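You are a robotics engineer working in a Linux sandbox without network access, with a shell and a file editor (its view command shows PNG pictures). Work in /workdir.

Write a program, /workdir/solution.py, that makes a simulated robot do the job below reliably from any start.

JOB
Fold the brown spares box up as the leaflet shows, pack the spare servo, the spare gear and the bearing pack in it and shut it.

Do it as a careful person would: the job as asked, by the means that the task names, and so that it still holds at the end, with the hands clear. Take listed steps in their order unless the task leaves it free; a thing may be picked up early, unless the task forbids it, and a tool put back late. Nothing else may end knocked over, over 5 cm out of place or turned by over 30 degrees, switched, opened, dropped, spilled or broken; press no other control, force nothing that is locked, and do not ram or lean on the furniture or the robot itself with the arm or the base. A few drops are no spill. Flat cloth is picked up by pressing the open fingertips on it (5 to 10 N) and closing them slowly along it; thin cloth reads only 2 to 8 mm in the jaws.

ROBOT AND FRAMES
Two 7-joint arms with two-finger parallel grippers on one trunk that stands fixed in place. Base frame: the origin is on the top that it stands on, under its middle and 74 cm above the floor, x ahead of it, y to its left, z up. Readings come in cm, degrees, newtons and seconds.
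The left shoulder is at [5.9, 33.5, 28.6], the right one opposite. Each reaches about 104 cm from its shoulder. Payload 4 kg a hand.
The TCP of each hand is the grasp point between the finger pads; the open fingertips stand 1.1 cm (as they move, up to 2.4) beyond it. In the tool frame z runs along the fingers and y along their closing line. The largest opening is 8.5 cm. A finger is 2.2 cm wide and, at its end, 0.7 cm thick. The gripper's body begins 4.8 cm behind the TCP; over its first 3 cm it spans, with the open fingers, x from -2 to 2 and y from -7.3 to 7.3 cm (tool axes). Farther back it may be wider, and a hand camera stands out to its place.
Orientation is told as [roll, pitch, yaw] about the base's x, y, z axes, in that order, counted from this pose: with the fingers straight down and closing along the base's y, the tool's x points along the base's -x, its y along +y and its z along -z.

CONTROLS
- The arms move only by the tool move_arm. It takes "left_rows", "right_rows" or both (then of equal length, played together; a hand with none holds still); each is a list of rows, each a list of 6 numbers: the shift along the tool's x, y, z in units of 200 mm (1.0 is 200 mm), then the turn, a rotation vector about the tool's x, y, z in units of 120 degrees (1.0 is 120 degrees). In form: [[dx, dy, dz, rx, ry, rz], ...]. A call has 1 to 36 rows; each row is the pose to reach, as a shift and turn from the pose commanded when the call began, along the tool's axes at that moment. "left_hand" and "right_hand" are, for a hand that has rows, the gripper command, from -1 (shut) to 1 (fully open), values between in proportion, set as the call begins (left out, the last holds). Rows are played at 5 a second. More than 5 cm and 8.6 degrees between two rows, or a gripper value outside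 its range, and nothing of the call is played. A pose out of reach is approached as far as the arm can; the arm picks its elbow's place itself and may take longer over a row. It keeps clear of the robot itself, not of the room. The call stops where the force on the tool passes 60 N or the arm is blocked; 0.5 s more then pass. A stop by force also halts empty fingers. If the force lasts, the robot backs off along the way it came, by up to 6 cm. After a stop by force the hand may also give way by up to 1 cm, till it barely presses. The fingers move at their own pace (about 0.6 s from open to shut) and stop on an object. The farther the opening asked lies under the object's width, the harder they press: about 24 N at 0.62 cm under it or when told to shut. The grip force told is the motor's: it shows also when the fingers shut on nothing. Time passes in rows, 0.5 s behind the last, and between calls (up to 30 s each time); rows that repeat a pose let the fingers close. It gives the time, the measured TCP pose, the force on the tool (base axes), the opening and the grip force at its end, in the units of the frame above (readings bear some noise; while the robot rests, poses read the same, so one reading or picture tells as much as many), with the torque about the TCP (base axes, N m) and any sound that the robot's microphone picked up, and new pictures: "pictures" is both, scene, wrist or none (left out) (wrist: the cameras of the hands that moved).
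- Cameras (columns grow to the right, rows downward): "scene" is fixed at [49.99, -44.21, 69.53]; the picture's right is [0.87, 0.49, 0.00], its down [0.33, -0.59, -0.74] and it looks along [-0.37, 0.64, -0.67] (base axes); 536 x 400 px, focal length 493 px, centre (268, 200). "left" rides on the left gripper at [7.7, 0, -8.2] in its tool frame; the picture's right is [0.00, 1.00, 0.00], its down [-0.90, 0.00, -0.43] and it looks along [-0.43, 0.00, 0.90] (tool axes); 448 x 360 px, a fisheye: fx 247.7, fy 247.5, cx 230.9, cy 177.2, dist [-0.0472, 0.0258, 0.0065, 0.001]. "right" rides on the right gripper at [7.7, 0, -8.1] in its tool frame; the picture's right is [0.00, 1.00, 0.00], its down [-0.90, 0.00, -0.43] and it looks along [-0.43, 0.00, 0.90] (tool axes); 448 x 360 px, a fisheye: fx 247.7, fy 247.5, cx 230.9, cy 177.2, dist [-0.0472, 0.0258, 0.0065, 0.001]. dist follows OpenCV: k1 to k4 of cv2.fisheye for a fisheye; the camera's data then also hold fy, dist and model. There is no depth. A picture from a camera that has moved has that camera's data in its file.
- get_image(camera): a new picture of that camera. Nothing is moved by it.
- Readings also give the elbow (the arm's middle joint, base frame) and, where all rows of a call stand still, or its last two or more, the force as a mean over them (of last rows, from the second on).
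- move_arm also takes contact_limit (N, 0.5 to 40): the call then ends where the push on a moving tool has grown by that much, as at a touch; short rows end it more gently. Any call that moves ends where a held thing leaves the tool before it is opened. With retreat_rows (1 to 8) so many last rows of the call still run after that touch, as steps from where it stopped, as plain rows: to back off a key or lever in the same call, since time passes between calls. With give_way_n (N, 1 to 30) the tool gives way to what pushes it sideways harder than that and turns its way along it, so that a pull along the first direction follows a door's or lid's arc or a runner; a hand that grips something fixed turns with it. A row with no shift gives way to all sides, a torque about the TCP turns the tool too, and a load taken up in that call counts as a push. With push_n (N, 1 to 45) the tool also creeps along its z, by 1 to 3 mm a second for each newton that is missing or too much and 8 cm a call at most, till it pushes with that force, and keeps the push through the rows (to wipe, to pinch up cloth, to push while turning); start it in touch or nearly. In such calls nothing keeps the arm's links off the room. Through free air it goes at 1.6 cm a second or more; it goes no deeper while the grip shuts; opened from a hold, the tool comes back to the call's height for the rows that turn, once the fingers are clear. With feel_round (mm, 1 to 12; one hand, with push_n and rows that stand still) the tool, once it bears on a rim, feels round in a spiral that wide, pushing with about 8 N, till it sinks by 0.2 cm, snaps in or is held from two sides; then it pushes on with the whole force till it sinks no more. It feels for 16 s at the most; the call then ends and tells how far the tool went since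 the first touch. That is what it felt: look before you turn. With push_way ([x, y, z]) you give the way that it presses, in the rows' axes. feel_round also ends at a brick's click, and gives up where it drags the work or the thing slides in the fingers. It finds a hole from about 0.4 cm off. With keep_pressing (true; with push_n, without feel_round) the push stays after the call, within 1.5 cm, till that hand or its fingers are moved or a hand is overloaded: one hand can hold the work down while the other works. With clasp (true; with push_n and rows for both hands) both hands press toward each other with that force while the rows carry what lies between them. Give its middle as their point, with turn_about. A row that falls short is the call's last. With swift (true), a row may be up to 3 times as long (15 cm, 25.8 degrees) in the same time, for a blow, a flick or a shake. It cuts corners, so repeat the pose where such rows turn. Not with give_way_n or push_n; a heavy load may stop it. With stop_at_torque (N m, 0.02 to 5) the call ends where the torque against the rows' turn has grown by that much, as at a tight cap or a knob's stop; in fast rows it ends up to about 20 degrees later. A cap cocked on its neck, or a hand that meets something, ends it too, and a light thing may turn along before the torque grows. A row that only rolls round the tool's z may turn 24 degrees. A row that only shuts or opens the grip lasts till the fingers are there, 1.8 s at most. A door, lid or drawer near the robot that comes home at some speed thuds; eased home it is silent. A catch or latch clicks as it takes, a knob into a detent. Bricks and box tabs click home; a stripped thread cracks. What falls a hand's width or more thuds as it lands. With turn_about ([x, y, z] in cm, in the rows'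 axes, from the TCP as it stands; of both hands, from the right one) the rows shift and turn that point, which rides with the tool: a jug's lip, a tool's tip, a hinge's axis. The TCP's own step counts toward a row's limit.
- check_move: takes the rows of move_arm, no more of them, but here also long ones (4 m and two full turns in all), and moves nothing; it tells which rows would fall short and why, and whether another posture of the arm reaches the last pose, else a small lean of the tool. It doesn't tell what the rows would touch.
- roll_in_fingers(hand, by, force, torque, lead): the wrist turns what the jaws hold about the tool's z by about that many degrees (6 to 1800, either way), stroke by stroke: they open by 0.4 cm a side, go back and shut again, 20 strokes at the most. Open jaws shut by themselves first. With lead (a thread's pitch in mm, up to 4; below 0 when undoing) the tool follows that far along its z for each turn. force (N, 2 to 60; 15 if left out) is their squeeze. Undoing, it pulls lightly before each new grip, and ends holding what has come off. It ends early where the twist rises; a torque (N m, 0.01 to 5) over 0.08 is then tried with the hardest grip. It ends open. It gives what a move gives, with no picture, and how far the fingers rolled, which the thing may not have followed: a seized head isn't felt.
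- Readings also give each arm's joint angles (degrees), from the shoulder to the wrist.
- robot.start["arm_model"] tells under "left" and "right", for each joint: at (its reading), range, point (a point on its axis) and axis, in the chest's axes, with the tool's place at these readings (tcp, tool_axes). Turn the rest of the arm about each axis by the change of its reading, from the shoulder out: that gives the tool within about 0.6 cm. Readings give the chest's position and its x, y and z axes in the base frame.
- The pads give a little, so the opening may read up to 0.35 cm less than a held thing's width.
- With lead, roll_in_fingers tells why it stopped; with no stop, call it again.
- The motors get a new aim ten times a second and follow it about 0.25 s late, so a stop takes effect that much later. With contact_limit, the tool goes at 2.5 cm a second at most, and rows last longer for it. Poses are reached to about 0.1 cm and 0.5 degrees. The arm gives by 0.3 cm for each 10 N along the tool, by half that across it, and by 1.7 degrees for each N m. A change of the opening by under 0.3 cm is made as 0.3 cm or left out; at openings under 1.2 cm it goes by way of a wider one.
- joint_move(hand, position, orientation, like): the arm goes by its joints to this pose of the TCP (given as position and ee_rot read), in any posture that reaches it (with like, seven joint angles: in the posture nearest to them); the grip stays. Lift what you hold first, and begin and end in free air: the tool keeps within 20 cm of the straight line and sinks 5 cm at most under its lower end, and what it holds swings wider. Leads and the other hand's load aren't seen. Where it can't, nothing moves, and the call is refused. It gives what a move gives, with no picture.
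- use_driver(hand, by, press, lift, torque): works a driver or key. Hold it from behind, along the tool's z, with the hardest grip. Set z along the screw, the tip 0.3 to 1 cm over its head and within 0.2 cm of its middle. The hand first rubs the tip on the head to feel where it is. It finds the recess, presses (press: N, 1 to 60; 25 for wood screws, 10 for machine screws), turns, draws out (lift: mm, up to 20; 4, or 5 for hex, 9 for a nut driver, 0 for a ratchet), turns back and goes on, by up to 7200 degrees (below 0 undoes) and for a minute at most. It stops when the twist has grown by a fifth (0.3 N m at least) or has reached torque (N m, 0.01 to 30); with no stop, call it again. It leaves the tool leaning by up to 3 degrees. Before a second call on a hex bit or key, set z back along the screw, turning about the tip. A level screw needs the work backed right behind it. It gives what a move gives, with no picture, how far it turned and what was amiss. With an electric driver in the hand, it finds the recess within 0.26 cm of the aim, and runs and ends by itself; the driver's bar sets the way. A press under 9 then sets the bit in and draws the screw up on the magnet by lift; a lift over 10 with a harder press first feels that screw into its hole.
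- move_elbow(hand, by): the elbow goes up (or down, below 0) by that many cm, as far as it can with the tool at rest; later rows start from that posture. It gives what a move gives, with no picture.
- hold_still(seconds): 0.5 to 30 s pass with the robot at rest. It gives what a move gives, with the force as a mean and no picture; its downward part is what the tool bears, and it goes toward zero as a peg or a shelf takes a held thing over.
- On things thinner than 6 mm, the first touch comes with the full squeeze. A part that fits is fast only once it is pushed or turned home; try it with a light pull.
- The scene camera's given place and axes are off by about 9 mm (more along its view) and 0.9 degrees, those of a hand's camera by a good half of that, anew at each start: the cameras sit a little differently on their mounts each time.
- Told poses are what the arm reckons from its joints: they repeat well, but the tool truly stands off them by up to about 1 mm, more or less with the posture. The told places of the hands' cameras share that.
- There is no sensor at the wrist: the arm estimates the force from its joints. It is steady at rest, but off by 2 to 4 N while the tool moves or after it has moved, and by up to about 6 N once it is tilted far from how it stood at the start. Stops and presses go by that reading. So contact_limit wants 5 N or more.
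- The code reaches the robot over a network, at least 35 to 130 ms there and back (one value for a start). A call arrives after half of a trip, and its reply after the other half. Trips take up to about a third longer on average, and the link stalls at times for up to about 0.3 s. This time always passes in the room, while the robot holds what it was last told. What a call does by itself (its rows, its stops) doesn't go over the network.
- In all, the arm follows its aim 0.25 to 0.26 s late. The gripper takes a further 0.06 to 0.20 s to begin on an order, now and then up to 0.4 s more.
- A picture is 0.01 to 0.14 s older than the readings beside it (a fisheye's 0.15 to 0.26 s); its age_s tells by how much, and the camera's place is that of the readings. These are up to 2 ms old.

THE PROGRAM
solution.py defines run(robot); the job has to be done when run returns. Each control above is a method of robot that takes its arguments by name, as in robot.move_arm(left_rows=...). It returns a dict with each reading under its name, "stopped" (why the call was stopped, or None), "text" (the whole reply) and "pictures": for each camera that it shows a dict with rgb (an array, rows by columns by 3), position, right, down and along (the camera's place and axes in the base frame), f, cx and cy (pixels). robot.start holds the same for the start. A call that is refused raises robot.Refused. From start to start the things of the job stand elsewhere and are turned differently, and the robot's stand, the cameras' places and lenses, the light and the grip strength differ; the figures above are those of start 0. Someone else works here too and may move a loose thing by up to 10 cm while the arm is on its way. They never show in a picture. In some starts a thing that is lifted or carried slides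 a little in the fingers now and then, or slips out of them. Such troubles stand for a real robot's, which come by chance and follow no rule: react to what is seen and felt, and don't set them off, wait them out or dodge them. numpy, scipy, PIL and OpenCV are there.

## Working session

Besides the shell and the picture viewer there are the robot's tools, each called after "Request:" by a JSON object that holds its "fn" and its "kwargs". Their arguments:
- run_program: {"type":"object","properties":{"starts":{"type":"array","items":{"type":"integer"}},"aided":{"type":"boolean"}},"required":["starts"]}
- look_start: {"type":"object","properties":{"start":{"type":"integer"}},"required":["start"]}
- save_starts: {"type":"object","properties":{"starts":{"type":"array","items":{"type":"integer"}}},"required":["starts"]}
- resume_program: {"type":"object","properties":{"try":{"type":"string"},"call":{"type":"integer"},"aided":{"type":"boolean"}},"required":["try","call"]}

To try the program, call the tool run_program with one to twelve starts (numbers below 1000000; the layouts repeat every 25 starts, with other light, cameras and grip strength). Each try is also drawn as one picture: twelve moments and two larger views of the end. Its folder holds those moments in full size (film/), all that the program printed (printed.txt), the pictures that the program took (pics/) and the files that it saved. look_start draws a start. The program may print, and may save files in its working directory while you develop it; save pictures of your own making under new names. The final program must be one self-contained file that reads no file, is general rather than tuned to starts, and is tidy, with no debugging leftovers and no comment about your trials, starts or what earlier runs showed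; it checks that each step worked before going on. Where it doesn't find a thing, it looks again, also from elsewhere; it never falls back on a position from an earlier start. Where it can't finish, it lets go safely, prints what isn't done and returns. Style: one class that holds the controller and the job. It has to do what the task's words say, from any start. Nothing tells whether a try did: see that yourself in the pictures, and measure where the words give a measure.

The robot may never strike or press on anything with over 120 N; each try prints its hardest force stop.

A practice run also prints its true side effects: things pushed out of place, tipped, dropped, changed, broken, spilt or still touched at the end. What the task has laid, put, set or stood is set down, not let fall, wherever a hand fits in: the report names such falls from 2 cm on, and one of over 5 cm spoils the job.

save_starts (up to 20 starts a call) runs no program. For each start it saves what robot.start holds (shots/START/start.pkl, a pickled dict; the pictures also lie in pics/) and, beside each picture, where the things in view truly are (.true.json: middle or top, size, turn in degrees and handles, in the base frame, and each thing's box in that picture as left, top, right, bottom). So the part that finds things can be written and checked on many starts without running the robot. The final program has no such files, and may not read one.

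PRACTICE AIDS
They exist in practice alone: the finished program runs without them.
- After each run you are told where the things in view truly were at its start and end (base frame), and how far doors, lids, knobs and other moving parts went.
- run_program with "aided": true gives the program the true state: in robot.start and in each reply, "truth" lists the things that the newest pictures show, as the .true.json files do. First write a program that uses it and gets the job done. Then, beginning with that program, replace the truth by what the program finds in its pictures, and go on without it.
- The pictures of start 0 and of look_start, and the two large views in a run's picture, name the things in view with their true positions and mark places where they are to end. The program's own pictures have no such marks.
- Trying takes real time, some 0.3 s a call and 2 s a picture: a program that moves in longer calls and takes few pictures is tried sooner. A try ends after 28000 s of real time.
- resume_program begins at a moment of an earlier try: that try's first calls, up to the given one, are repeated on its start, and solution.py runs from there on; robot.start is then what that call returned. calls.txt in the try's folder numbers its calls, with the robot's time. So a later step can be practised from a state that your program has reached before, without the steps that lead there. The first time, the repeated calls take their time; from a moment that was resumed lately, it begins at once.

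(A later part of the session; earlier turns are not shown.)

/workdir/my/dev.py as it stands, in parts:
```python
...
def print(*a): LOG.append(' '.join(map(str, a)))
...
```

View /workdir/my/m.png

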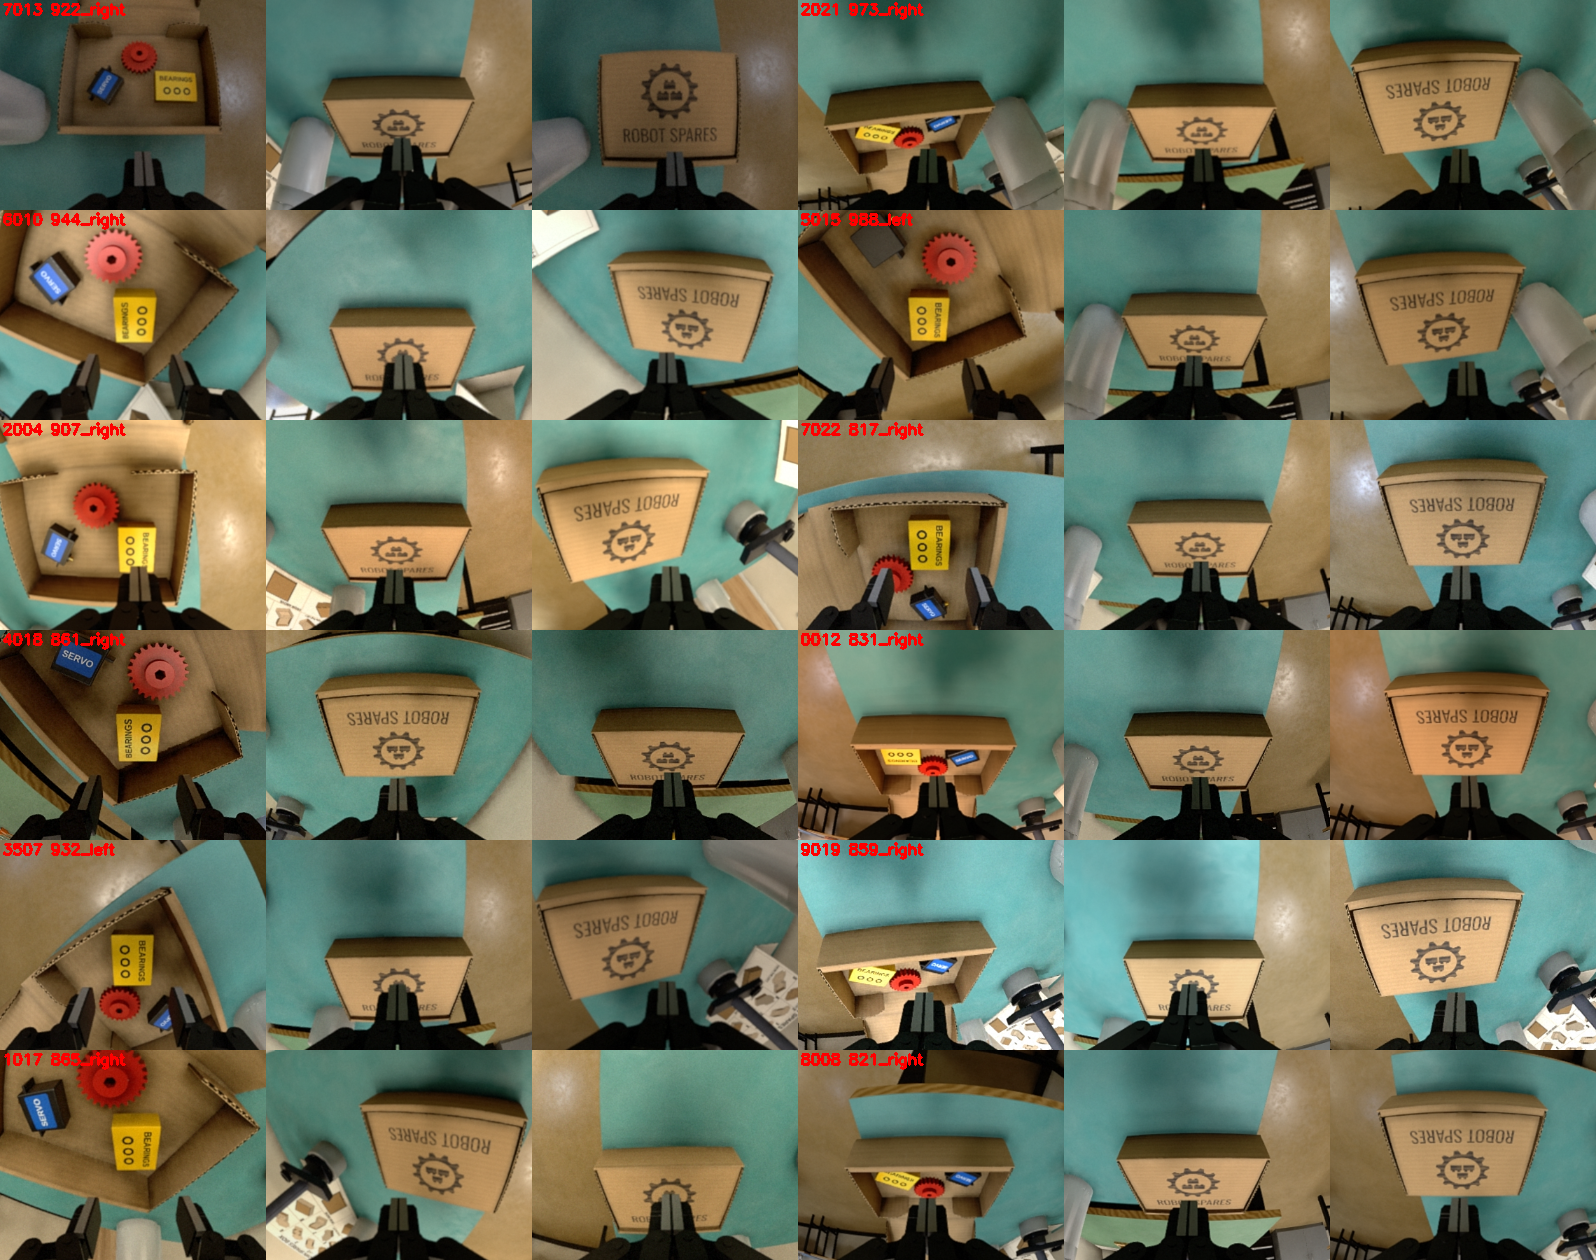

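```bash
cd /workdir && cat > my/slip.py <<'E'
import sys,glob,cv2,numpy as np
# hand pictures in which the yellow pack / blue label are big, to find the carries
d=sys.argv[1]
fs=sorted(glob.glob(f'runs/{d}/pics/*.png'),key=lambda f:int(f.split('/')[-1].split('_')[0]))
o=[]
for f in fs:
    if 'scene' in f: continue
    h=cv2.cvtColor(cv2.imread(f),cv2.COLOR_BGR2HSV); b=((h[...,1]>130)&(h[...,0]>103)&(h[...,0]<120)&(h[...,2]>60)).sum()
    if b>120: o.append(f"{f.split('/')[-1][:-4]}:{b}")
print(' '.join(o)); print([f.split('/')[-1][:-4] for f in fs if 'scene' not in f][-48:])
E
python my/slip.py 144_start305015
```

```text
019_right:823 030_right:2148 035_right:847
['712_left', '713_right', '742_left', '743_right', '752_right', '756_right', '768_left', '769_right', '776_left', '777_right', '787_left', '788_right', '795_left', '796_right', '806_left', '807_right', '816_left', '817_right', '845_left', '846_right', '852_right', '862_left', '876_left', '877_right', '885_left', '886_right', '896_left', '897_right', '903_right', '921_left', '922_right', '925_left', '926_right', '933_right', '949_left', '950_right', '953_left', '954_right', '967_left', '984_left', '985_right', '988_left', '989_right', '1001_left', '1002_right', '1008_right', '1034_left', '1035_right']
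```

Request:
{"fn": "run_program", "kwargs": {"starts": [143024,688001,91202,377005,815006,259010,526011,704014,168016,933018,450020,612023]}}

```text
start 143024: the program ran to its end; ended at 1606 s after 879 calls; force stops 0; side effects: none; picture: runs/145_start143024/film.png
truly, at the start (base frame, cm): brown spares box middle [21.9, -30.2, 0.2], turned 3.0 degrees; spare servo middle [31.6, -60.2, 1.0], turned 152.0 degrees; brown spares box inside top [21.9, -30.0, 0.3], turned 3.0 degrees; spare gear middle [13.2, -70.6, 1.0], turned -74.0 degrees; bearing pack middle [6.4, 11.5, 1.1], turned 105.0 degrees; brown spares box right front ear middle [34.5, -39.9, 0.2], turned to -0.0 degrees (shut 90.0, open 0.0); brown spares box inner wall middle [22.7, -45.7, 0.2], turned to 0.0 degrees (shut 90.0, open 0.0); brown spares box wall top middle [22.5, -43.0, 0.2], turned to -0.0 degrees (shut 90.0, open 0.0); brown spares box front wall middle [22.4, -40.3, 0.2], turned to -0.0 degrees (shut 90.0, open 0.0); brown spares box right lid wing middle [32.0, -9.8, 0.2], turned to 0.0 degrees (shut 90.0, open 0.0); brown spares box right side middle [34.0, -29.6, 0.2], turned to 0.0 degrees (shut 90.0, open 0.0); brown spares box right back ear middle [33.5, -19.6, 0.2], turned to 0.0 degrees (shut 90.0, open 0.0)
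truly, at the end (base frame, cm): 
truly, parts that move: brown spares box right front ear turns from 90 (shut) to 0 (open) degrees: -0 at the start, -18.8 to 158.1 on the way, 89.6 at the end; brown spares box inner wall turns from 90 (shut) to 0 (open) degrees: 0 at the start, 0 to 125.3 on the way, 93.9 at the end; brown spares box wall top turns from 90 (shut) to 0 (open) degrees: -0 at the start, -2 to 91.1 on the way, 86.4 at the end; brown spares box front wall turns from 90 (shut) to 0 (open) degrees: -0 at the start, -0.3 to 91.1 on the way, 89.5 at the end; brown spares box right lid wing turns from 90 (shut) to 0 (open) degrees: 0 at the start, 0 to 158.4 on the way, 94.1 at the end; brown spares box right side turns from 90 (shut) to 0 (open) degrees: 0 at the start, 0 to 142.8 on the way, 90 at the end; brown spares box right back ear turns from 90 (shut) to 0 (open) degrees: 0 at the start, -18.8 to 158.9 on the way, 89.4 at the end; brown spares box lid flap turns from 90 (shut) to 0 (open) degrees: 0 at the start, 0 to 97.5 on the way, 83.6 at the end
The box is folded, packed and shut.

start 688001: the program ran to its end; ended at 1610 s after 892 calls; force stops 0; side effects: none; picture: runs/145_start688001/film.png
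truly, at the start (base frame, cm): brown spares box middle [15.4, -15.1, 0.2], turned 167.0 degrees; spare servo middle [4.7, 15.0, 1.0], turned 163.0 degrees; brown spares box inside top [15.4, -15.2, 0.3], turned 167.0 degrees; spare gear middle [18.8, 12.7, 1.0], turned 46.0 degrees; bearing pack middle [18.5, -58.9, 1.1], turned -152.0 degrees; box leaflet middle [46.6, -17.8, 13.3], turned -85.0 degrees; brown spares box left front ear middle [29.4, -7.7, 0.2], turned to -0.0 degrees (shut 90.0, open 0.0); brown spares box left side middle [27.2, -17.7, 0.2], turned to 0.0 degrees (shut 90.0, open 0.0); brown spares box inner wall middle [18.8, 0.1, 0.2], turned to 0.0 degrees (shut 90.0, open 0.0); brown spares box wall top middle [18.2, -2.6, 0.2], turned to -0.0 degrees (shut 90.0, open 0.0); brown spares box front wall middle [17.6, -5.2, 0.2], turned to -0.0 degrees (shut 90.0, open 0.0); brown spares box left back ear middle [25.0, -27.5, 0.2], turned to 0.0 degrees (shut 90.0, open 0.0); brown spares box right front ear middle [5.9, -2.4, 0.2], turned to -0.0 degrees (shut 90.0, open 0.0); brown spares box back wall middle [13.2, -24.9, 0.2], turned to -0.0 degrees (shut 90.0, open 0.0); brown spares box left lid wing middle [21.8, -36.9, 0.2], turned to 0.0 degrees (shut 90.0, open 0.0); brown spares box right side middle [3.6, -12.4, 0.2], turned to 0.0 degrees (shut 90.0, open 0.0)
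truly, at the end (base frame, cm): brown spares box inside top [24.7, 24.0, 0.3], turned -42.0 degrees; box leaflet middle [46.6, -17.8, 13.3], turned -85.0 degrees
truly, parts that move: brown spares box left front ear turns from 90 (shut) to 0 (open) degrees: -0 at the start, -7.9 to 157.4 on the way, 89.6 at the end; brown spares box left side turns from 90 (shut) to 0 (open) degrees: 0 at the start, 0 to 138.3 on the way, 89.6 at the end; brown spares box inner wall turns from 90 (shut) to 0 (open) degrees: 0 at the start, 0 to 124.9 on the way, 92.4 at the end; brown spares box wall top turns from 90 (shut) to 0 (open) degrees: -0 at the start, -2 to 90 on the way, 87 at the end; brown spares box front wall turns from 90 (shut) to 0 (open) degrees: -0 at the start, -0.3 to 91.4 on the way, 89.4 at the end; brown spares box left back ear turns from 90 (shut) to 0 (open) degrees: 0 at the start, -7.8 to 154.7 on the way, 89.5 at the end; brown spares box right front ear turns from 90 (shut) to 0 (open) degrees: -0 at the start, -17.7 to 159.2 on the way, 89.6 at the end; brown spares box back wall turns from 90 (shut) to 0 (open) degrees: -0 at the start, -0.2 to 90.6 on the way, 87.5 at the end
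The box is folded, packed and shut.

start 91202: the program ran to its end; ended at 182 s after 87 calls; force stops 0; side effects: none; picture: runs/145_start91202/film.png
truly, at the start (base frame, cm): brown spares box middle [16.3, 16.1, 0.2], turned 176.0 degrees; spare servo middle [15.5, 42.8, 1.0], turned -163.0 degrees; brown spares box inside top [16.2, 15.9, 0.3], turned 176.0 degrees; spare gear middle [7.9, 56.5, 1.0], turned -140.0 degrees; bearing pack middle [16.5, -24.0, 1.1], turned -45.0 degrees; box leaflet middle [43.7, 15.3, 13.3], turned -103.0 degrees; brown spares box left back ear middle [27.6, 5.3, 0.2], turned to 0.0 degrees (shut 90.0, open 0.0); brown spares box left lid wing middle [26.0, -4.5, 0.2], turned to 0.0 degrees (shut 90.0, open 0.0); brown spares box left side middle [28.3, 15.3, 0.2], turned to 0.0 degrees (shut 90.0, open 0.0); brown spares box back wall middle [15.6, 6.0, 0.2], turned to -0.0 degrees (shut 90.0, open 0.0); brown spares box lid middle [15.0, -3.5, 0.2], turned to 0.0 degrees (shut 90.0, open 0.0); brown spares box left front ear middle [28.9, 25.5, 0.2], turned to -0.0 degrees (shut 90.0, open 0.0); brown spares box lid flap middle [14.4, -12.6, 0.2], turned to 0.0 degrees (shut 90.0, open 0.0); brown spares box front wall middle [16.9, 26.1, 0.2], turned to -0.0 degrees (shut 90.0, open 0.0); brown spares box wall top middle [17.1, 28.8, 0.2], turned to -0.0 degrees (shut 90.0, open 0.0); brown spares box right lid wing middle [4.0, -3.1, 0.2], turned to 0.0 degrees (shut 90.0, open 0.0)
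truly, at the end (base frame, cm): brown spares box middle [10.5, -22.6, 0.2], turned 173.0 degrees; spare servo middle [15.5, 42.8, 1.0], turned -163.0 degrees; brown spares box inside top [10.5, -22.8, 0.3], turned 173.0 degrees; spare gear middle [7.9, 56.5, 1.0], turned -140.0 degrees; bearing pack middle [26.1, 42.0, 1.1], turned -60.0 degrees; brown spares box back wall middle [9.2, -32.6, 0.2], turned to 0.0 degrees (shut 90.0, open 0.0); brown spares box left side middle [22.5, -24.1, 0.2], turned to 0.3 degrees (shut 90.0, open 0.0); brown spares box left back ear middle [21.2, -34.1, 0.2], turned to 0.2 degrees (shut 90.0, open 0.0); brown spares box right side middle [-1.5, -21.1, 0.2], turned to 0.4 degrees (shut 90.0, open 0.0); brown spares box right back ear middle [-2.7, -31.0, 0.2], turned to 0.3 degrees (shut 90.0, open 0.0); brown spares box front wall middle [11.8, -12.6, 0.2], turned to 0.3 degrees (shut 90.0, open 0.0); brown spares box lid middle [8.0, -42.1, 0.2], turned to -0.0 degrees (shut 90.0, open 0.0); brown spares box wall top middle [12.1, -9.9, 0.2], turned to -0.0 degrees (shut 90.0, open 0.0); brown spares box left lid wing middle [18.9, -43.8, 0.2], turned to 0.1 degrees (shut 90.0, open 0.0); brown spares box left front ear middle [23.8, -14.0, 0.2], turned to 0.3 degrees (shut 90.0, open 0.0); brown spares box right lid wing middle [-2.9, -41.0, 0.2], turned to 0.1 degrees (shut 90.0, open 0.0)
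truly, parts that move: brown spares box left back ear turns from 90 (shut) to 0 (open) degrees: 0 at the start, 0 to 0.2 on the way, 0.2 at the end; brown spares box left lid wing turns from 90 (shut) to 0 (open) degrees: 0 at the start, 0 to 0.1 on the way, 0.1 at the end; brown spares box left side turns from 90 (shut) to 0 (open) degrees: 0 at the start, 0 to 0.3 on the way, 0.3 at the end; brown spares box back wall turns from 90 (shut) to 0 (open) degrees: -0 at the start, -0 to 0.1 on the way, 0 at the end; brown spares box lid turns from 90 (shut) to 0 (open) degrees: 0 at the start, -0.1 to 0 on the way, -0 at the end; brown spares box left front ear turns from 90 (shut) to 0 (open) degrees: -0 at the start, -0 to 0.3 on the way, 0.3 at the end; brown spares box lid flap turns from 90 (shut) to 0 (open) degrees: 0 at the start, 0 to 0 on the way, 0 at the end; brown spares box front wall turns from 90 (shut) to 0 (open) degrees: -0 at the start, -0 to 0.3 on the way, 0.3 at the end
Stopped: no place was found where both arms can fold the right side.  Not done: fold the right side, fold the left side, fold the right front ear, fold the left front ear, fold the right back ear, fold the left back ear, fold the inner wall, fold the front wall, fold the wall top, fold the lid flap, fold the back wall, fold the right lid wing, fold the left lid wing, fold the lid, pack the spare servo, pack the spare gear, pack the bearing pack.

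start 377005: the program ran to its end; ended at 1546 s after 923 calls; force stops 0; side effects: none; picture: runs/145_start377005/film.png
truly, at the start (base frame, cm): brown spares box middle [20.2, -8.5, 0.2], turned 166.0 degrees; spare servo middle [33.0, 15.0, 1.0], turned -37.0 degrees; brown spares box inside top [20.1, -8.6, 0.3], turned 166.0 degrees; spare gear middle [11.2, 24.6, 1.0], turned 98.0 degrees; bearing pack middle [23.4, -55.9, 1.1], turned 122.0 degrees; box leaflet middle [50.0, -18.7, 13.3], turned -93.0 degrees; brown spares box left front ear middle [34.3, -1.4, 0.2], turned to -0.0 degrees (shut 90.0, open 0.0); brown spares box left lid wing middle [26.1, -30.5, 0.2], turned to 0.0 degrees (shut 90.0, open 0.0); brown spares box left back ear middle [29.4, -21.1, 0.2], turned to 0.0 degrees (shut 90.0, open 0.0); brown spares box left side middle [31.9, -11.4, 0.2], turned to 0.0 degrees (shut 90.0, open 0.0); brown spares box lid middle [15.4, -27.5, 0.2], turned to 0.0 degrees (shut 90.0, open 0.0); brown spares box lid flap middle [13.2, -36.4, 0.2], turned to 0.0 degrees (shut 90.0, open 0.0); brown spares box inner wall middle [23.9, 6.6, 0.2], turned to 0.0 degrees (shut 90.0, open 0.0); brown spares box wall top middle [23.2, 4.0, 0.2], turned to -0.0 degrees (shut 90.0, open 0.0); brown spares box front wall middle [22.6, 1.3, 0.2], turned to -0.0 degrees (shut 90.0, open 0.0); brown spares box back wall middle [17.7, -18.3, 0.2], turned to -0.0 degrees (shut 90.0, open 0.0)
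truly, at the end (base frame, cm): brown spares box inside top [32.5, 33.9, 0.3], turned -180.0 degrees; box leaflet middle [50.0, -18.7, 13.3], turned -93.0 degrees
truly, parts that move: brown spares box left front ear turns from 90 (shut) to 0 (open) degrees: -0 at the start, -12.8 to 156.3 on the way, 89.6 at the end; brown spares box left lid wing turns from 90 (shut) to 0 (open) degrees: 0 at the start, 0 to 157.3 on the way, 93.4 at the end; brown spares box left back ear turns from 90 (shut) to 0 (open) degrees: 0 at the start, -12.7 to 155.7 on the way, 89.4 at the end; brown spares box left side turns from 90 (shut) to 0 (open) degrees: 0 at the start, 0 to 140.6 on the way, 89.7 at the end; brown spares box lid turns from 90 (shut) to 0 (open) degrees: 0 at the start, -0.4 to 94.8 on the way, 94.8 at the end; brown spares box lid flap turns from 90 (shut) to 0 (open) degrees: 0 at the start, 0 to 102.6 on the way, 84.2 at the end; brown spares box inner wall turns from 90 (shut) to 0 (open) degrees: 0 at the start, -0.8 to 125 on the way, 92 at the end; brown spares box wall top turns from 90 (shut) to 0 (open) degrees: -0 at the start, -0 to 91.4 on the way, 87.7 at the end
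The box is folded, packed and shut.

start 815006: the program ran to its end; ended at 1714 s after 944 calls; force stops 0; side effects: none; picture: runs/145_start815006/film.png
truly, at the start (base frame, cm): brown spares box middle [8.8, -17.6, 0.2], turned 168.0 degrees; spare servo middle [24.5, 16.8, 1.0], turned 75.0 degrees; brown spares box inside top [8.8, -17.8, 0.3], turned 168.0 degrees; spare gear middle [7.3, 9.0, 1.0], turned -72.0 degrees; bearing pack middle [21.6, -44.3, 1.1], turned -123.0 degrees; box leaflet middle [43.7, -11.5, 13.3], turned -75.0 degrees; brown spares box left lid wing middle [15.4, -39.5, 0.2], turned to 0.0 degrees (shut 90.0, open 0.0); brown spares box left front ear middle [22.8, -10.2, 0.2], turned to -0.0 degrees (shut 90.0, open 0.0)
truly, at the end (base frame, cm): brown spares box inside top [24.1, 25.1, 0.3], turned -43.0 degrees; box leaflet middle [43.7, -11.7, 13.3], turned -75.0 degrees
truly, parts that move: brown spares box left lid wing turns from 90 (shut) to 0 (open) degrees: 0 at the start, 0 to 157.8 on the way, 93.7 at the end; brown spares box left front ear turns from 90 (shut) to 0 (open) degrees: -0 at the start, -18.2 to 163.5 on the way, 89.6 at the end; brown spares box inner wall turns from 90 (shut) to 0 (open) degrees: 0 at the start, 0 to 126.8 on the way, 94.7 at the end; brown spares box wall top turns from 90 (shut) to 0 (open) degrees: -0 at the start, -1.3 to 89.9 on the way, 85.1 at the end; brown spares box front wall turns from 90 (shut) to 0 (open) degrees: -0 at the start, -0 to 92.1 on the way, 89.5 at the end; brown spares box right front ear turns from 90 (shut) to 0 (open) degrees: -0 at the start, -14.7 to 157.8 on the way, 89.6 at the end; brown spares box left side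 turns from 90 (shut) to 0 (open) degrees: 0 at the start, 0 to 142.6 on the way, 89.7 at the end; brown spares box right side turns from 90 (shut) to 0 (open) degrees: 0 at the start, 0 to 141.6 on the way, 89.7 at the end
The box is folded, packed and shut.

start 259010: the program ran to its end; ended at 1630 s after 866 calls; force stops 0; side effects: none; picture: runs/145_start259010/film.png
truly, at the start (base frame, cm): brown spares box middle [5.9, -13.8, 0.2], turned -178.0 degrees; spare servo middle [0.0, 17.6, 1.0], turned 65.0 degrees; brown spares box inside top [5.9, -14.0, 0.3], turned -178.0 degrees; spare gear middle [9.7, 23.5, 1.0], turned 166.0 degrees; bearing pack middle [20.2, -61.3, 1.1], turned -19.0 degrees; box leaflet middle [39.0, -23.3, 13.3], turned -107.0 degrees
truly, at the end (base frame, cm): box leaflet middle [39.0, -23.3, 13.3], turned -107.0 degrees
truly, parts that move: brown spares box left side turns from 90 (shut) to 0 (open) degrees: 0 at the start, 0 to 138.7 on the way, 89.7 at the end; brown spares box left back ear turns from 90 (shut) to 0 (open) degrees: 0 at the start, -8.6 to 154.5 on the way, 89.4 at the end; brown spares box left front ear turns from 90 (shut) to 0 (open) degrees: -0 at the start, -8.6 to 164.3 on the way, 89.6 at the end; brown spares box left lid wing turns from 90 (shut) to 0 (open) degrees: 0 at the start, 0 to 158.3 on the way, 93.9 at the end; brown spares box back wall turns from 90 (shut) to 0 (open) degrees: -0 at the start, -0.4 to 90.5 on the way, 87.5 at the end; brown spares box front wall turns from 90 (shut) to 0 (open) degrees: -0 at the start, -0 to 91.8 on the way, 89.5 at the end; brown spares box wall top turns from 90 (shut) to 0 (open) degrees: -0 at the start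, -0 to 90.9 on the way, 86 at the end; brown spares box inner wall turns from 90 (shut) to 0 (open) degrees: 0 at the start, -0.1 to 125.6 on the way, 94.1 at the end
The box is folded, packed and shut.

start 526011: the program ran to its end; ended at 1617 s after 926 calls; force stops 0; side effects: none; picture: runs/145_start526011/film.png
truly, at the start (base frame, cm): brown spares box middle [8.7, 15.9, 0.2], turned -171.0 degrees; spare servo middle [32.0, 42.5, 1.0], turned 50.0 degrees; brown spares box inside top [8.7, 15.7, 0.3], turned -171.0 degrees; spare gear middle [22.0, 40.2, 1.0], turned 1.0 degrees; bearing pack middle [13.0, -21.7, 1.1], turned 163.0 degrees; box leaflet middle [43.5, 1.6, 13.3], turned -103.0 degrees; brown spares box left back ear middle [22.1, 7.8, 0.2], turned to 0.0 degrees (shut 90.0, open 0.0); brown spares box left lid wing middle [22.7, -2.1, 0.2], turned to 0.0 degrees (shut 90.0, open 0.0); brown spares box left side middle [20.6, 17.7, 0.2], turned to 0.0 degrees (shut 90.0, open 0.0); brown spares box back wall middle [10.2, 5.9, 0.2], turned to -0.0 degrees (shut 90.0, open 0.0); brown spares box lid middle [11.7, -3.5, 0.2], turned to 0.0 degrees (shut 90.0, open 0.0); brown spares box left front ear middle [19.0, 27.8, 0.2], turned to -0.0 degrees (shut 90.0, open 0.0); brown spares box lid flap middle [13.1, -12.5, 0.2], turned to 0.0 degrees (shut 90.0, open 0.0); brown spares box front wall middle [7.1, 25.8, 0.2], turned to -0.0 degrees (shut 90.0, open 0.0)
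truly, at the end (base frame, cm): brown spares box inside top [27.0, 31.1, 0.3], turned -21.0 degrees; box leaflet middle [43.5, 1.6, 13.3], turned -103.0 degrees
truly, parts that move: brown spares box left back ear turns from 90 (shut) to 0 (open) degrees: 0 at the start, -8.3 to 152.8 on the way, 89.5 at the end; brown spares box left lid wing turns from 90 (shut) to 0 (open) degrees: 0 at the start, 0 to 155.7 on the way, 92.4 at the end; brown spares box left side turns from 90 (shut) to 0 (open) degrees: 0 at the start, 0 to 138.5 on the way, 89.6 at the end; brown spares box back wall turns from 90 (shut) to 0 (open) degrees: -0 at the start, -0.2 to 90.5 on the way, 87.5 at the end; brown spares box lid turns from 90 (shut) to 0 (open) degrees: 0 at the start, -0.6 to 94.7 on the way, 94.7 at the end; brown spares box left front ear turns from 90 (shut) to 0 (open) degrees: -0 at the start, -8.3 to 156.5 on the way, 89.6 at the end; brown spares box lid flap turns from 90 (shut) to 0 (open) degrees: 0 at the start, 0 to 99 on the way, 84.3 at the end; brown spares box front wall turns from 90 (shut) to 0 (open) degrees: -0 at the start, -0.1 to 91.2 on the way, 89.4 at the end
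The box is folded, packed and shut.

start 704014: the simulator could not run this start; take another

start 168016: the program ran to its end; ended at 1521 s after 899 calls; force stops 0; side effects: none; picture: runs/145_start168016/film.png
truly, at the start (base frame, cm): brown spares box middle [27.2, 38.5, 0.2], turned 151.0 degrees; spare servo middle [31.5, 63.1, 1.0], turned 170.0 degrees; brown spares box inside top [27.1, 38.4, 0.3], turned 151.0 degrees; spare gear middle [46.9, 57.7, 1.0], turned -30.0 degrees; bearing pack middle [12.6, 7.8, 1.1], turned 143.0 degrees; box leaflet middle [31.6, -3.4, 13.3], turned -150.0 degrees; brown spares box left lid wing middle [27.1, 15.7, 0.2], turned to 0.0 degrees (shut 90.0, open 0.0); brown spares box inner wall middle [34.8, 52.0, 0.2], turned to 0.0 degrees (shut 90.0, open 0.0); brown spares box wall top middle [33.5, 49.7, 0.2], turned to -0.0 degrees (shut 90.0, open 0.0); brown spares box front wall middle [32.1, 47.3, 0.2], turned to -0.0 degrees (shut 90.0, open 0.0); brown spares box left back ear middle [32.8, 23.9, 0.2], turned to 0.0 degrees (shut 90.0, open 0.0); brown spares box left front ear middle [42.7, 41.6, 0.2], turned to -0.0 degrees (shut 90.0, open 0.0); brown spares box right front ear middle [21.7, 53.3, 0.2], turned to -0.0 degrees (shut 90.0, open 0.0); brown spares box lid flap middle [13.2, 13.4, 0.2], turned to 0.0 degrees (shut 90.0, open 0.0); brown spares box lid middle [17.6, 21.4, 0.2], turned to 0.0 degrees (shut 90.0, open 0.0); brown spares box left side middle [37.7, 32.6, 0.2], turned to 0.0 degrees (shut 90.0, open 0.0)
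truly, at the end (base frame, cm): brown spares box inside top [27.6, 24.2, 0.3], turned -30.0 degrees; box leaflet middle [31.6, -3.4, 13.3], turned -150.0 degrees; brown spares box wall top middle [23.8, 17.6, 5.0], turned to 86.1 degrees (shut 90.0, open 0.0); brown spares box front wall middle [23.7, 17.3, 2.6], turned to 89.4 degrees (shut 90.0, open 0.0); brown spares box inner wall middle [24.0, 17.9, 2.6], turned to 93.3 degrees (shut 90.0, open 0.0); brown spares box lid flap middle [24.2, 18.3, 2.4], turned to 84.7 degrees (shut 90.0, open 0.0); brown spares box right side middle [35.9, 19.2, 2.6], turned to 89.8 degrees (shut 90.0, open 0.0); brown spares box right lid wing middle [35.6, 19.9, 2.8], turned to 93.9 degrees (shut 90.0, open 0.0); brown spares box lid middle [27.8, 24.6, 4.7], turned to 94.7 degrees (shut 90.0, open 0.0)
truly, parts that move: brown spares box left lid wing turns from 90 (shut) to 0 (open) degrees: 0 at the start, 0 to 157.9 on the way, 93.8 at the end; brown spares box inner wall turns from 90 (shut) to 0 (open) degrees: 0 at the start, 0 to 125.5 on the way, 93.3 at the end; brown spares box wall top turns from 90 (shut) to 0 (open) degrees: -0 at the start, -1.4 to 90.1 on the way, 86.1 at the end; brown spares box front wall turns from 90 (shut) to 0 (open) degrees: -0 at the start, -0 to 92.4 on the way, 89.4 at the end; brown spares box left back ear turns from 90 (shut) to 0 (open) degrees: 0 at the start, -3.6 to 153.8 on the way, 89.5 at the end; brown spares box left front ear turns from 90 (shut) to 0 (open) degrees: -0 at the start, -3.6 to 161 on the way, 89.6 at the end; brown spares box right front ear turns from 90 (shut) to 0 (open) degrees: -0 at the start, -8.3 to 157.9 on the way, 89.6 at the end; brown spares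 box lid flap turns from 90 (shut) to 0 (open) degrees: 0 at the start, 0 to 100.8 on the way, 84.7 at the end
The box is folded, packed and shut.

start 933018: the program ran to its end; ended at 1577 s after 899 calls; force stops 0; side effects: none; picture: runs/145_start933018/film.png
truly, at the start (base frame, cm): brown spares box middle [17.4, -12.8, 0.2], turned 167.0 degrees; spare servo middle [9.2, 10.8, 1.0], turned 89.0 degrees; brown spares box inside top [17.4, -12.9, 0.3], turned 167.0 degrees; spare gear middle [14.6, 21.1, 1.0], turned 44.0 degrees; bearing pack middle [18.1, -49.3, 1.1], turned -10.0 degrees; box leaflet middle [44.4, -25.4, 13.3], turned -98.0 degrees; brown spares box left lid wing middle [23.7, -34.7, 0.2], turned to 0.0 degrees (shut 90.0, open 0.0); brown spares box left back ear middle [26.9, -25.2, 0.2], turned to 0.0 degrees (shut 90.0, open 0.0); brown spares box left front ear middle [31.5, -5.5, 0.2], turned to -0.0 degrees (shut 90.0, open 0.0); brown spares box left side middle [29.2, -15.5, 0.2], turned to 0.0 degrees (shut 90.0, open 0.0); brown spares box lid flap middle [10.9, -40.8, 0.2], turned to 0.0 degrees (shut 90.0, open 0.0); brown spares box lid middle [13.0, -31.9, 0.2], turned to 0.0 degrees (shut 90.0, open 0.0)
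truly, at the end (base frame, cm): brown spares box middle [35.4, 32.3, 0.2], turned -178.0 degrees; brown spares box inside top [35.4, 32.1, 0.3], turned -178.0 degrees; box leaflet middle [44.4, -25.4, 13.3], turned -98.0 degrees
truly, parts that move: brown spares box left lid wing turns from 90 (shut) to 0 (open) degrees: 0 at the start, 0 to 157.9 on the way, 93.9 at the end; brown spares box left back ear turns from 90 (shut) to 0 (open) degrees: 0 at the start, -14 to 163.4 on the way, 89.4 at the end; brown spares box left front ear turns from 90 (shut) to 0 (open) degrees: -0 at the start, -14 to 157.3 on the way, 89.6 at the end; brown spares box left side turns from 90 (shut) to 0 (open) degrees: 0 at the start, 0 to 141.2 on the way, 89.8 at the end; brown spares box lid flap turns from 90 (shut) to 0 (open) degrees: 0 at the start, 0 to 102.7 on the way, 84.6 at the end; brown spares box lid turns from 90 (shut) to 0 (open) degrees: 0 at the start, -0.5 to 94.8 on the way, 94.8 at the end; brown spares box right front ear turns from 90 (shut) to 0 (open) degrees: -0 at the start, -10.6 to 155 on the way, 89.6 at the end; brown spares box inner wall turns from 90 (shut) to 0 (open) degrees: 0 at the start, -0.9 to 124 on the way, 92 at the end
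The box is folded, packed and shut.

start 450020: the program ran to its end; ended at 1547 s after 852 calls; force stops 0; side effects: none; picture: runs/145_start450020/film.png
truly, at the start (base frame, cm): brown spares box middle [12.4, -15.0, 0.2], turned 177.0 degrees; spare servo middle [15.4, 21.7, 1.0], turned 127.0 degrees; brown spares box inside top [12.4, -15.1, 0.3], turned 177.0 degrees; spare gear middle [1.0, 9.4, 1.0], turned 35.0 degrees; bearing pack middle [16.9, -56.8, 1.1], turned 1.0 degrees; box leaflet middle [41.5, -22.0, 13.3], turned -103.0 degrees; brown spares box left front ear middle [25.0, -5.4, 0.2], turned to -0.0 degrees (shut 90.0, open 0.0); brown spares box left side middle [24.5, -15.6, 0.2], turned to 0.0 degrees (shut 90.0, open 0.0); brown spares box wall top middle [13.2, -2.2, 0.2], turned to -0.0 degrees (shut 90.0, open 0.0); brown spares box inner wall middle [13.3, 0.5, 0.2], turned to 0.0 degrees (shut 90.0, open 0.0); brown spares box front wall middle [13.0, -4.9, 0.2], turned to -0.0 degrees (shut 90.0, open 0.0); brown spares box left back ear middle [23.9, -25.6, 0.2], turned to 0.0 degrees (shut 90.0, open 0.0); brown spares box back wall middle [11.9, -25.0, 0.2], turned to -0.0 degrees (shut 90.0, open 0.0); brown spares box left lid wing middle [22.3, -35.5, 0.2], turned to 0.0 degrees (shut 90.0, open 0.0); brown spares box right front ear middle [1.0, -4.0, 0.2], turned to -0.0 degrees (shut 90.0, open 0.0)
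truly, at the end (base frame, cm): brown spares box inside top [32.1, 33.2, 0.3], turned 177.0 degrees; box leaflet middle [41.5, -22.0, 13.3], turned -103.0 degrees
truly, parts that move: brown spares box left front ear turns from 90 (shut) to 0 (open) degrees: -0 at the start, -11.5 to 157.1 on the way, 89.6 at the end; brown spares box left side turns from 90 (shut) to 0 (open) degrees: 0 at the start, 0 to 140 on the way, 90.1 at the end; brown spares box wall top turns from 90 (shut) to 0 (open) degrees: -0 at the start, -0.8 to 90.7 on the way, 87.4 at the end; brown spares box inner wall turns from 90 (shut) to 0 (open) degrees: 0 at the start, 0 to 125.5 on the way, 91.8 at the end; brown spares box front wall turns from 90 (shut) to 0 (open) degrees: -0 at the start, -0.7 to 91.5 on the way, 89.4 at the end; brown spares box left back ear turns from 90 (shut) to 0 (open) degrees: 0 at the start, -11.5 to 155.1 on the way, 89.4 at the end; brown spares box back wall turns from 90 (shut) to 0 (open) degrees: -0 at the start, -0.1 to 90.5 on the way, 87.5 at the end; brown spares box left lid wing turns from 90 (shut) to 0 (open) degrees: 0 at the start, 0 to 159 on the way, 92.9 at the end
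The box is folded, packed and shut.

start 612023: the program ran to its end; ended at 2496 s after 1387 calls; force stops 0; side effects: none; picture: runs/145_start612023/film.png
truly, at the start (base frame, cm): brown spares box middle [10.7, 16.8, 0.2], turned -165.0 degrees; spare servo middle [17.4, 42.6, 1.0], turned 40.0 degrees; brown spares box inside top [10.8, 16.7, 0.3], turned -165.0 degrees; spare gear middle [15.3, 54.2, 1.0], turned 120.0 degrees; bearing pack middle [25.0, -17.1, 1.1], turned 173.0 degrees; box leaflet middle [41.9, 5.5, 13.3], turned -88.0 degrees; brown spares box left lid wing middle [26.7, 0.6, 0.2], turned to 0.0 degrees (shut 90.0, open 0.0); brown spares box left back ear middle [25.0, 10.4, 0.2], turned to 0.0 degrees (shut 90.0, open 0.0); brown spares box lid middle [15.9, -2.1, 0.2], turned to 0.0 degrees (shut 90.0, open 0.0); brown spares box lid flap middle [18.4, -10.9, 0.2], turned to 0.0 degrees (shut 90.0, open 0.0); brown spares box left side middle [22.4, 20.0, 0.2], turned to 0.0 degrees (shut 90.0, open 0.0); brown spares box back wall middle [13.4, 7.1, 0.2], turned to -0.0 degrees (shut 90.0, open 0.0); brown spares box right lid wing middle [5.4, -5.3, 0.2], turned to 0.0 degrees (shut 90.0, open 0.0); brown spares box left front ear middle [19.6, 29.9, 0.2], turned to -0.0 degrees (shut 90.0, open 0.0); brown spares box right back ear middle [1.8, 4.0, 0.2], turned to 0.0 degrees (shut 90.0, open 0.0)
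truly, at the end (base frame, cm): brown spares box middle [27.7, -33.1, 0.2], turned -149.0 degrees; spare servo middle [34.8, -34.3, 1.3], turned -103.0 degrees; brown spares box inside top [27.8, -33.2, 0.3], turned -149.0 degrees; spare gear middle [30.6, -38.0, 1.4], turned 1.0 degrees; bearing pack middle [23.3, -34.2, 1.4], turned -89.0 degrees; brown spares box wall top middle [23.9, -26.8, 5.0], turned to 85.1 degrees (shut 90.0, open 0.0); brown spares box inner wall middle [24.1, -27.1, 2.7], turned to 94.0 degrees (shut 90.0, open 0.0); brown spares box front wall middle [23.7, -26.5, 2.6], turned to 89.4 degrees (shut 90.0, open 0.0); brown spares box right lid wing middle [30.0, -54.3, 4.3], turned to 93.8 degrees (shut 90.0, open 0.0); brown spares box lid middle [37.8, -49.7, 2.5], turned to -0.2 degrees (shut 90.0, open 0.0); brown spares box right back ear middle [25.6, -42.9, 2.5], turned to 91.0 degrees (shut 90.0, open 0.0); brown spares box back wall middle [32.9, -41.6, 0.6], turned to 11.4 degrees (shut 90.0, open 0.0); brown spares box left side middle [36.0, -28.1, 2.6], turned to 90.2 degrees (shut 90.0, open 0.0); brown spares box lid flap middle [41.9, -56.5, 5.6], turned to 48.4 degrees (shut 90.0, open 0.0); brown spares box left lid wing middle [45.5, -44.9, 4.3], turned to 94.2 degrees (shut 90.0, open 0.0); brown spares box left back ear middle [37.5, -35.7, 2.5], turned to 90.0 degrees (shut 90.0, open 0.0)
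truly, parts that move: brown spares box left lid wing turns from 90 (shut) to 0 (open) degrees: 0 at the start, 0 to 157.4 on the way, 94.2 at the end; brown spares box left back ear turns from 90 (shut) to 0 (open) degrees: 0 at the start, -14.1 to 154.5 on the way, 90 at the end; brown spares box lid turns from 90 (shut) to 0 (open) degrees: 0 at the start, -0.4 to 14.7 on the way, -0.2 at the end; brown spares box lid flap turns from 90 (shut) to 0 (open) degrees: 0 at the start, 0 to 100.9 on the way, 48.4 at the end; brown spares box left side turns from 90 (shut) to 0 (open) degrees: 0 at the start, 0 to 141.3 on the way, 90.2 at the end; brown spares box back wall turns from 90 (shut) to 0 (open) degrees: -0 at the start, -0.5 to 90.6 on the way, 11.4 at the end; brown spares box right lid wing turns from 90 (shut) to 0 (open) degrees: 0 at the start, 0 to 157 on the way, 93.8 at the end; brown spares box left front ear turns from 90 (shut) to 0 (open) degrees: -0 at the start, -14.2 to 162 on the way, 89.6 at the end
Stopped: the lid did not stay folded.  Not done: fold the lid.
```

```bash
cd /workdir && cat src/d_plan.py; ls runs/145_start91202/pics | grep png | tr '\n' ' '
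```

```text
    # --------------------------------------------------------------------------------- planning
    @staticmethod
    def placed(pose, stroke, index):
        """The places and orientations of a stroke's variant in the base frame."""
        return to_world(pose, stroke.places[index]), spin(Z, pose[2]) @ stroke.turns[index]

    def reach_costs(self, hand, poses, stroke):
        """What each variant of a stroke costs this arm, for each pose of the thing that it acts on."""
        poses = np.reshape(poses, (-1, 1, 1, 3))
        places = to_world(poses, stroke.places[:, stroke.samples])
        turns = spin(Z, poses[..., 2]) @ stroke.turns[:, stroke.samples]
        joints = arm_joints(hand, places, turns)
        across = -np.sign(SHOULDER[hand][1]) * places[..., -1, 1]
        cost = stroke.cost + shortfall(joint_room(joints).min(-1), 9.0, 0.0) + 0.06 * np.maximum(across, 0.0)
        cost += 1.5 * (np.abs(joints[..., 5]).max(-1) / 90.0) ** 2
        cost += 0.2 * np.maximum((-np.sign(SHOULDER[hand][1]) * joints[..., 0]).max(-1) - 95.0, 0.0)
        if stroke.presses:                      # an outstretched arm gives way, the more so with a leaning hand
            tilts = np.degrees(np.arccos(np.clip(-turns[..., 2, 2], -1.0, 1.0)))
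            cost += shortfall((joints[..., 2] - 0.05 * tilts ** 2).min(-1), 20.0, 0.0) / 2
        cost[np.abs(np.diff(joints, axis=-2)).max((-1, -2), initial=0) > 100] = np.inf
        able = np.isfinite(cost)
        balls = arm_balls(hand, places[able], turns[able], stroke.openings.max(), elbow_place(hand, joints[able]))
        cost[able] += shortfall(self.room_gap(balls).min(-1), 4.0, 1.0)
        return cost

    def assign(self, pose, name):
        """The best way to do a step with the box at pose: its cost, the working hand and both variants."""
        def balls(hand, stroke, variants, samples):
            places, turns = (part[:, samples] for part in self.placed(pose, stroke, variants))
            return arm_balls(hand, places, turns, stroke.openings.max())

        step, best = self.steps[name], (np.inf, None, None, None)
        if step.righting and all(np.isinf(self.reach_costs(hand, pose, step.righting)).all() for hand in HANDS):
            return best
        for hand in HANDS:
            cost = self.reach_costs(hand, pose, step.work).T - step.least
            if cost.min() + step.hold.cost.min() >= best[0]:
                continue
            cost = cost + self.reach_costs(OTHER[hand], pose, step.hold)
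            i, k = np.unravel_index(np.argsort(cost + step.crowding, axis=None)[:16], cost.shape)
            gap = arms_gap(balls(hand, step.work, i, step.work.samples), balls(OTHER[hand], step.hold, k, step.beside))
            total = cost[i, k] + shortfall(gap.min(-1), *HAND_MARGIN)
            n = int(np.argmin(total))
            if total[n] < best[0]:
                best = (float(total[n]), hand, i[n], k[n])
        return best

    def box_room(self, poses, angles, needed=()):
        """By how much the box, and some needed points, would stay on the table and off what is fixed."""
        poses = np.reshape(poses, (-1, 1, 3))
        bearing = [[x, y, 0.0] for x in (-6.5, 6.5) for y in (-9.0, 9.0)] + [[0.0, 14.0, 0.0]] + list(needed)
        clear = self.room_distance(to_world(poses, box_rim(angles))).min(-1) - 1.5
        return np.minimum(clear, inside(self.table, to_world(poses, bearing)).min(-1) - 1.0)

    def tow_leg(self, poses, stroke):
        """The best hand and variant to slide the box through poses, or None."""
        costs = np.array([self.reach_costs(hand, poses, stroke).max(0) for hand in HANDS])
        hand, index = np.unravel_index(np.argmin(costs), costs.shape)
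        return SimpleNamespace(hand=HANDS[hand], index=index, poses=poses) if costs.min() < 14 else None

    def tow_legs(self, start, goal, angles, stroke, vias=()):
        """Straight legs that bring the box to goal, or None; vias are stops that have served before."""
        goal = np.append(goal[:2], start[2] + wrap(goal[2] - start[2]))
        least = min(*self.box_room([start, goal], angles), 0.0) - 0.5
        scatter = np.array([12.0, 12.0, 25.0 if raised_sides(angles) else 0.0])
        ways = [[], *([*vias[n:]] for n in reversed(range(len(vias))))]
        for attempt in range(150):
            shares = np.sort(self.random.uniform(0.0, 1.0, (1 + (attempt > 80), 3)), 0)
            detours = self.random.normal(0, min(attempt / 40, 1), shares.shape) * scatter
            ways.append(start + (goal - start) * shares + detours)
        for way in ways:
            stops = [start, *(via + 360.0 * np.round((start[2] - via[2]) / 360.0) * Z for via in way), goal]
            paths = [np.linspace(a, b, int(np.abs((b - a) / [2.0, 2.0, 4.0]).max()) + 2)
                     for a, b in zip(stops, stops[1:])]
            if self.box_room(np.concatenate(paths), angles).min() >= least:
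                legs = [self.tow_leg(poses, stroke) for poses in paths]
                if all(legs):
                    return legs
        return None

    def step_room(self, poses, name, angles):
        """What a step costs for the box being near an edge or a fixed thing."""
        work, support = self.steps[name].work, self.steps[name].support
        moving = [crease for crease in PANELS if len({state.get(crease) for state in work.states}) > 1]
        states = [{**angles, **{crease: work.states[j].get(crease, 0.0) for crease in moving}}
                  for j in work.samples[1::2]]
        return shortfall(np.min([self.box_room(poses, state, support) for state in states], 0), 2.0, 0.0) / 3

    def next_station(self, poses, bounds, stages, here, angles):
        """Of poses, the one at which the most of the next steps go well: the pose, those steps, and the way there."""
        def worth_at(k, exact):
            steps, worth, state = [], -np.abs(wrap(poses[k] - here)) @ toll, angles
            for stage in stages:
                ranked = sorted((bounds[name][k], name) for name in stage)
                for bound, name in ranked:
                    cost = bound
                    if exact and bound < (FAIR_COST if steps else np.inf):
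                        cost = self.step_room(poses[k], name, state)[0] + self.assign(poses[k], name)[0]
                    if cost < (FAIR_COST if steps else np.inf):
                        steps.append((name, cost))
                        worth, state = worth + FAIR_COST - cost, {**state, **OUTCOME[name]}
                if not set(stage) <= {name for name, _ in steps}:
                    break
            return worth if steps else -np.inf, steps

        toll = np.array([0.08, 0.08, 0.05] if raised_sides(angles) else [0.25, 0.25, 1e3])
        stroke = tow_stroke(angles)
        hopes = np.array([worth_at(k, False)[0] for k in range(len(poses))])
        best, station = -100.0, None
        for k in np.argsort(-hopes):
            if hopes[k] <= best:
                break
            worth, steps = worth_at(k, True)
            legs = self.tow_legs(here, poses[k], angles, stroke) if worth > best else None
            if legs:
                best, station = worth, (poses[k], steps, legs)
        if station is None:
            raise Unfinished(f"no place was found where both arms can fold the {stages[0][0]}")
        return station

    def make_plan(self):
        """Choose the order of the steps and where the box stands for each; the flat blank cannot be turned."""
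        def grid(spacing, yaws):
            offsets = np.stack(np.meshgrid(*[np.arange(-75.0, 76.0, spacing)] * 2, yaws), -1).reshape(-1, 3)
            reach = [np.linalg.norm((self.pose + offsets)[:, :2] - SHOULDER[hand][:2], axis=-1) for hand in HANDS]
            return self.pose + offsets[np.max(reach, 0) < 74]

        poses = np.concatenate([grid(1.5, [0.0]), grid(3.0, np.setdiff1d(np.arange(-180.0, 180.0, 15.0), 0.0))])
        poses = poses[(poses[:, 0] > -3) & (self.box_room(poses, self.angles) > -8)]
        stages = remaining(STAGES, self.done)
        bounds, angles = {}, self.angles
        for stage in stages:
            for name in stage:
                step, bounds[name] = self.steps[name], self.step_room(poses, name, angles)
                for batch in np.array_split(np.flatnonzero(bounds[name] < np.inf), 20):
                    cost = np.min([self.reach_costs(hand, poses[batch], step.work) for hand in HANDS], 0)
                    bounds[name][batch] += (cost + (step.hold.cost + step.crowding).min(1)).min(1) - step.least + 0.5
            for name in stage:
                angles = {**angles, **OUTCOME[name]}
        self.plan, here, angles = [], self.pose, self.angles
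        while stages:
            here, steps, legs = self.next_station(poses, bounds, stages, here, angles)
            for name, cost in steps:
                rim = box_rim({**angles, "back wall": 0.0} if "wing" in name else angles)
                self.plan.append(SimpleNamespace(name=name, pose=here, cost=cost, legs=legs, rim=rim))
                angles, legs = {**angles, **OUTCOME[name]}, []
            stages = remaining(stages, dict(steps))

    def in_the_way(self, spots):
        """By how much items at these spots would lie within the room that the plan still needs."""
        gaps = []
        for entry in self.plan:
            for poses, margin in [(entry.pose, 5.0), *((leg.poses[:, None], 1.5) for leg in entry.legs)]:
                gaps.append(cdist(spots[:, :2], to_world(poses, entry.rim).reshape(-1, 3)[:, :2]).min(1) - margin)
        return ITEM_RADIUS - np.min(gaps, 0)

    def grasp_costs(self, hand, name, poses, height=0.0):
        """What each way of grasping an item costs this arm, for each of its poses."""
        stroke = self.grasps[name]
        cost = self.reach_costs(hand, poses, stroke)
        k, i = np.nonzero(np.isfinite(cost))
        places = to_world(poses[k], stroke.places[i, -1]) + height * Z
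        opening = stroke.widths[i].max(initial=0.0) + 1.2
        gap = self.loose_gap(hand_balls(places, spin(Z, poses[k, 2]) @ stroke.turns[i, -1], opening), besides=name)
        cost[k, i] += shortfall(gap, 1.2, -0.4)
        return cost

    def choose_grasp(self, name, goals, tolls, height):
        """The best hand, grasp and goal to move an item by, or None."""
        costs = np.array([self.grasp_costs(hand, name, self.items[name][None])
                          + self.grasp_costs(hand, name, goals, height) + tolls[:, None] for hand in HANDS])
        hand, goal, index = np.unravel_index(np.argmin(costs), costs.shape)
        return (HANDS[hand], index, goals[goal]) if costs.min() < np.inf else None

    def floor_room(self, name, poses):
        """By how much an item at each of these poses would lie within the free part of the box's floor."""
        corners = to_world(np.reshape(poses, (-1, 1, 3)), item_corners(name, plain=name == "spare servo"))
        return inside(FREE_FLOOR, to_local(self.pose, corners)).min(-1)

    def free_spots(self, name):
        """Poses on the bare table, out of the plan's way, where an item may wait."""
        spots = GROUND[::4, ::4].reshape(-1, 3)
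        spots = spots[(inside(self.table, spots) > 6) & (self.room_distance(spots + 3 * Z) > 8)]
        spots = spots[self.in_the_way(spots) < -1.5]
        spots = spots[cdist(spots, to_world(self.pose, box_rim(self.angles))).min(1) > 8]
        spots = spots[self.loose_gap((spots[:, None], np.array([7.0])), besides=name) > 0]
        return np.concatenate([spots + yaw * Z for yaw in range(0, 360, 60)])
000_left.png 000_right.png 000_scene.png 005_left.png 006_right.png 012_left.png 013_right.png 014_scene.png 023_left.png 041_left.png 042_right.png 043_scene.png 049_left.png 050_right.png 051_scene.png 060_left.png 061_right.png 062_scene.png 068_left.png 069_right.png 070_scene.png 079_left.png 080_right.png 081_scene.png 085_left.png 086_right.png 087_scene.png 096_left.png 097_right.png 098_scene.png 
```

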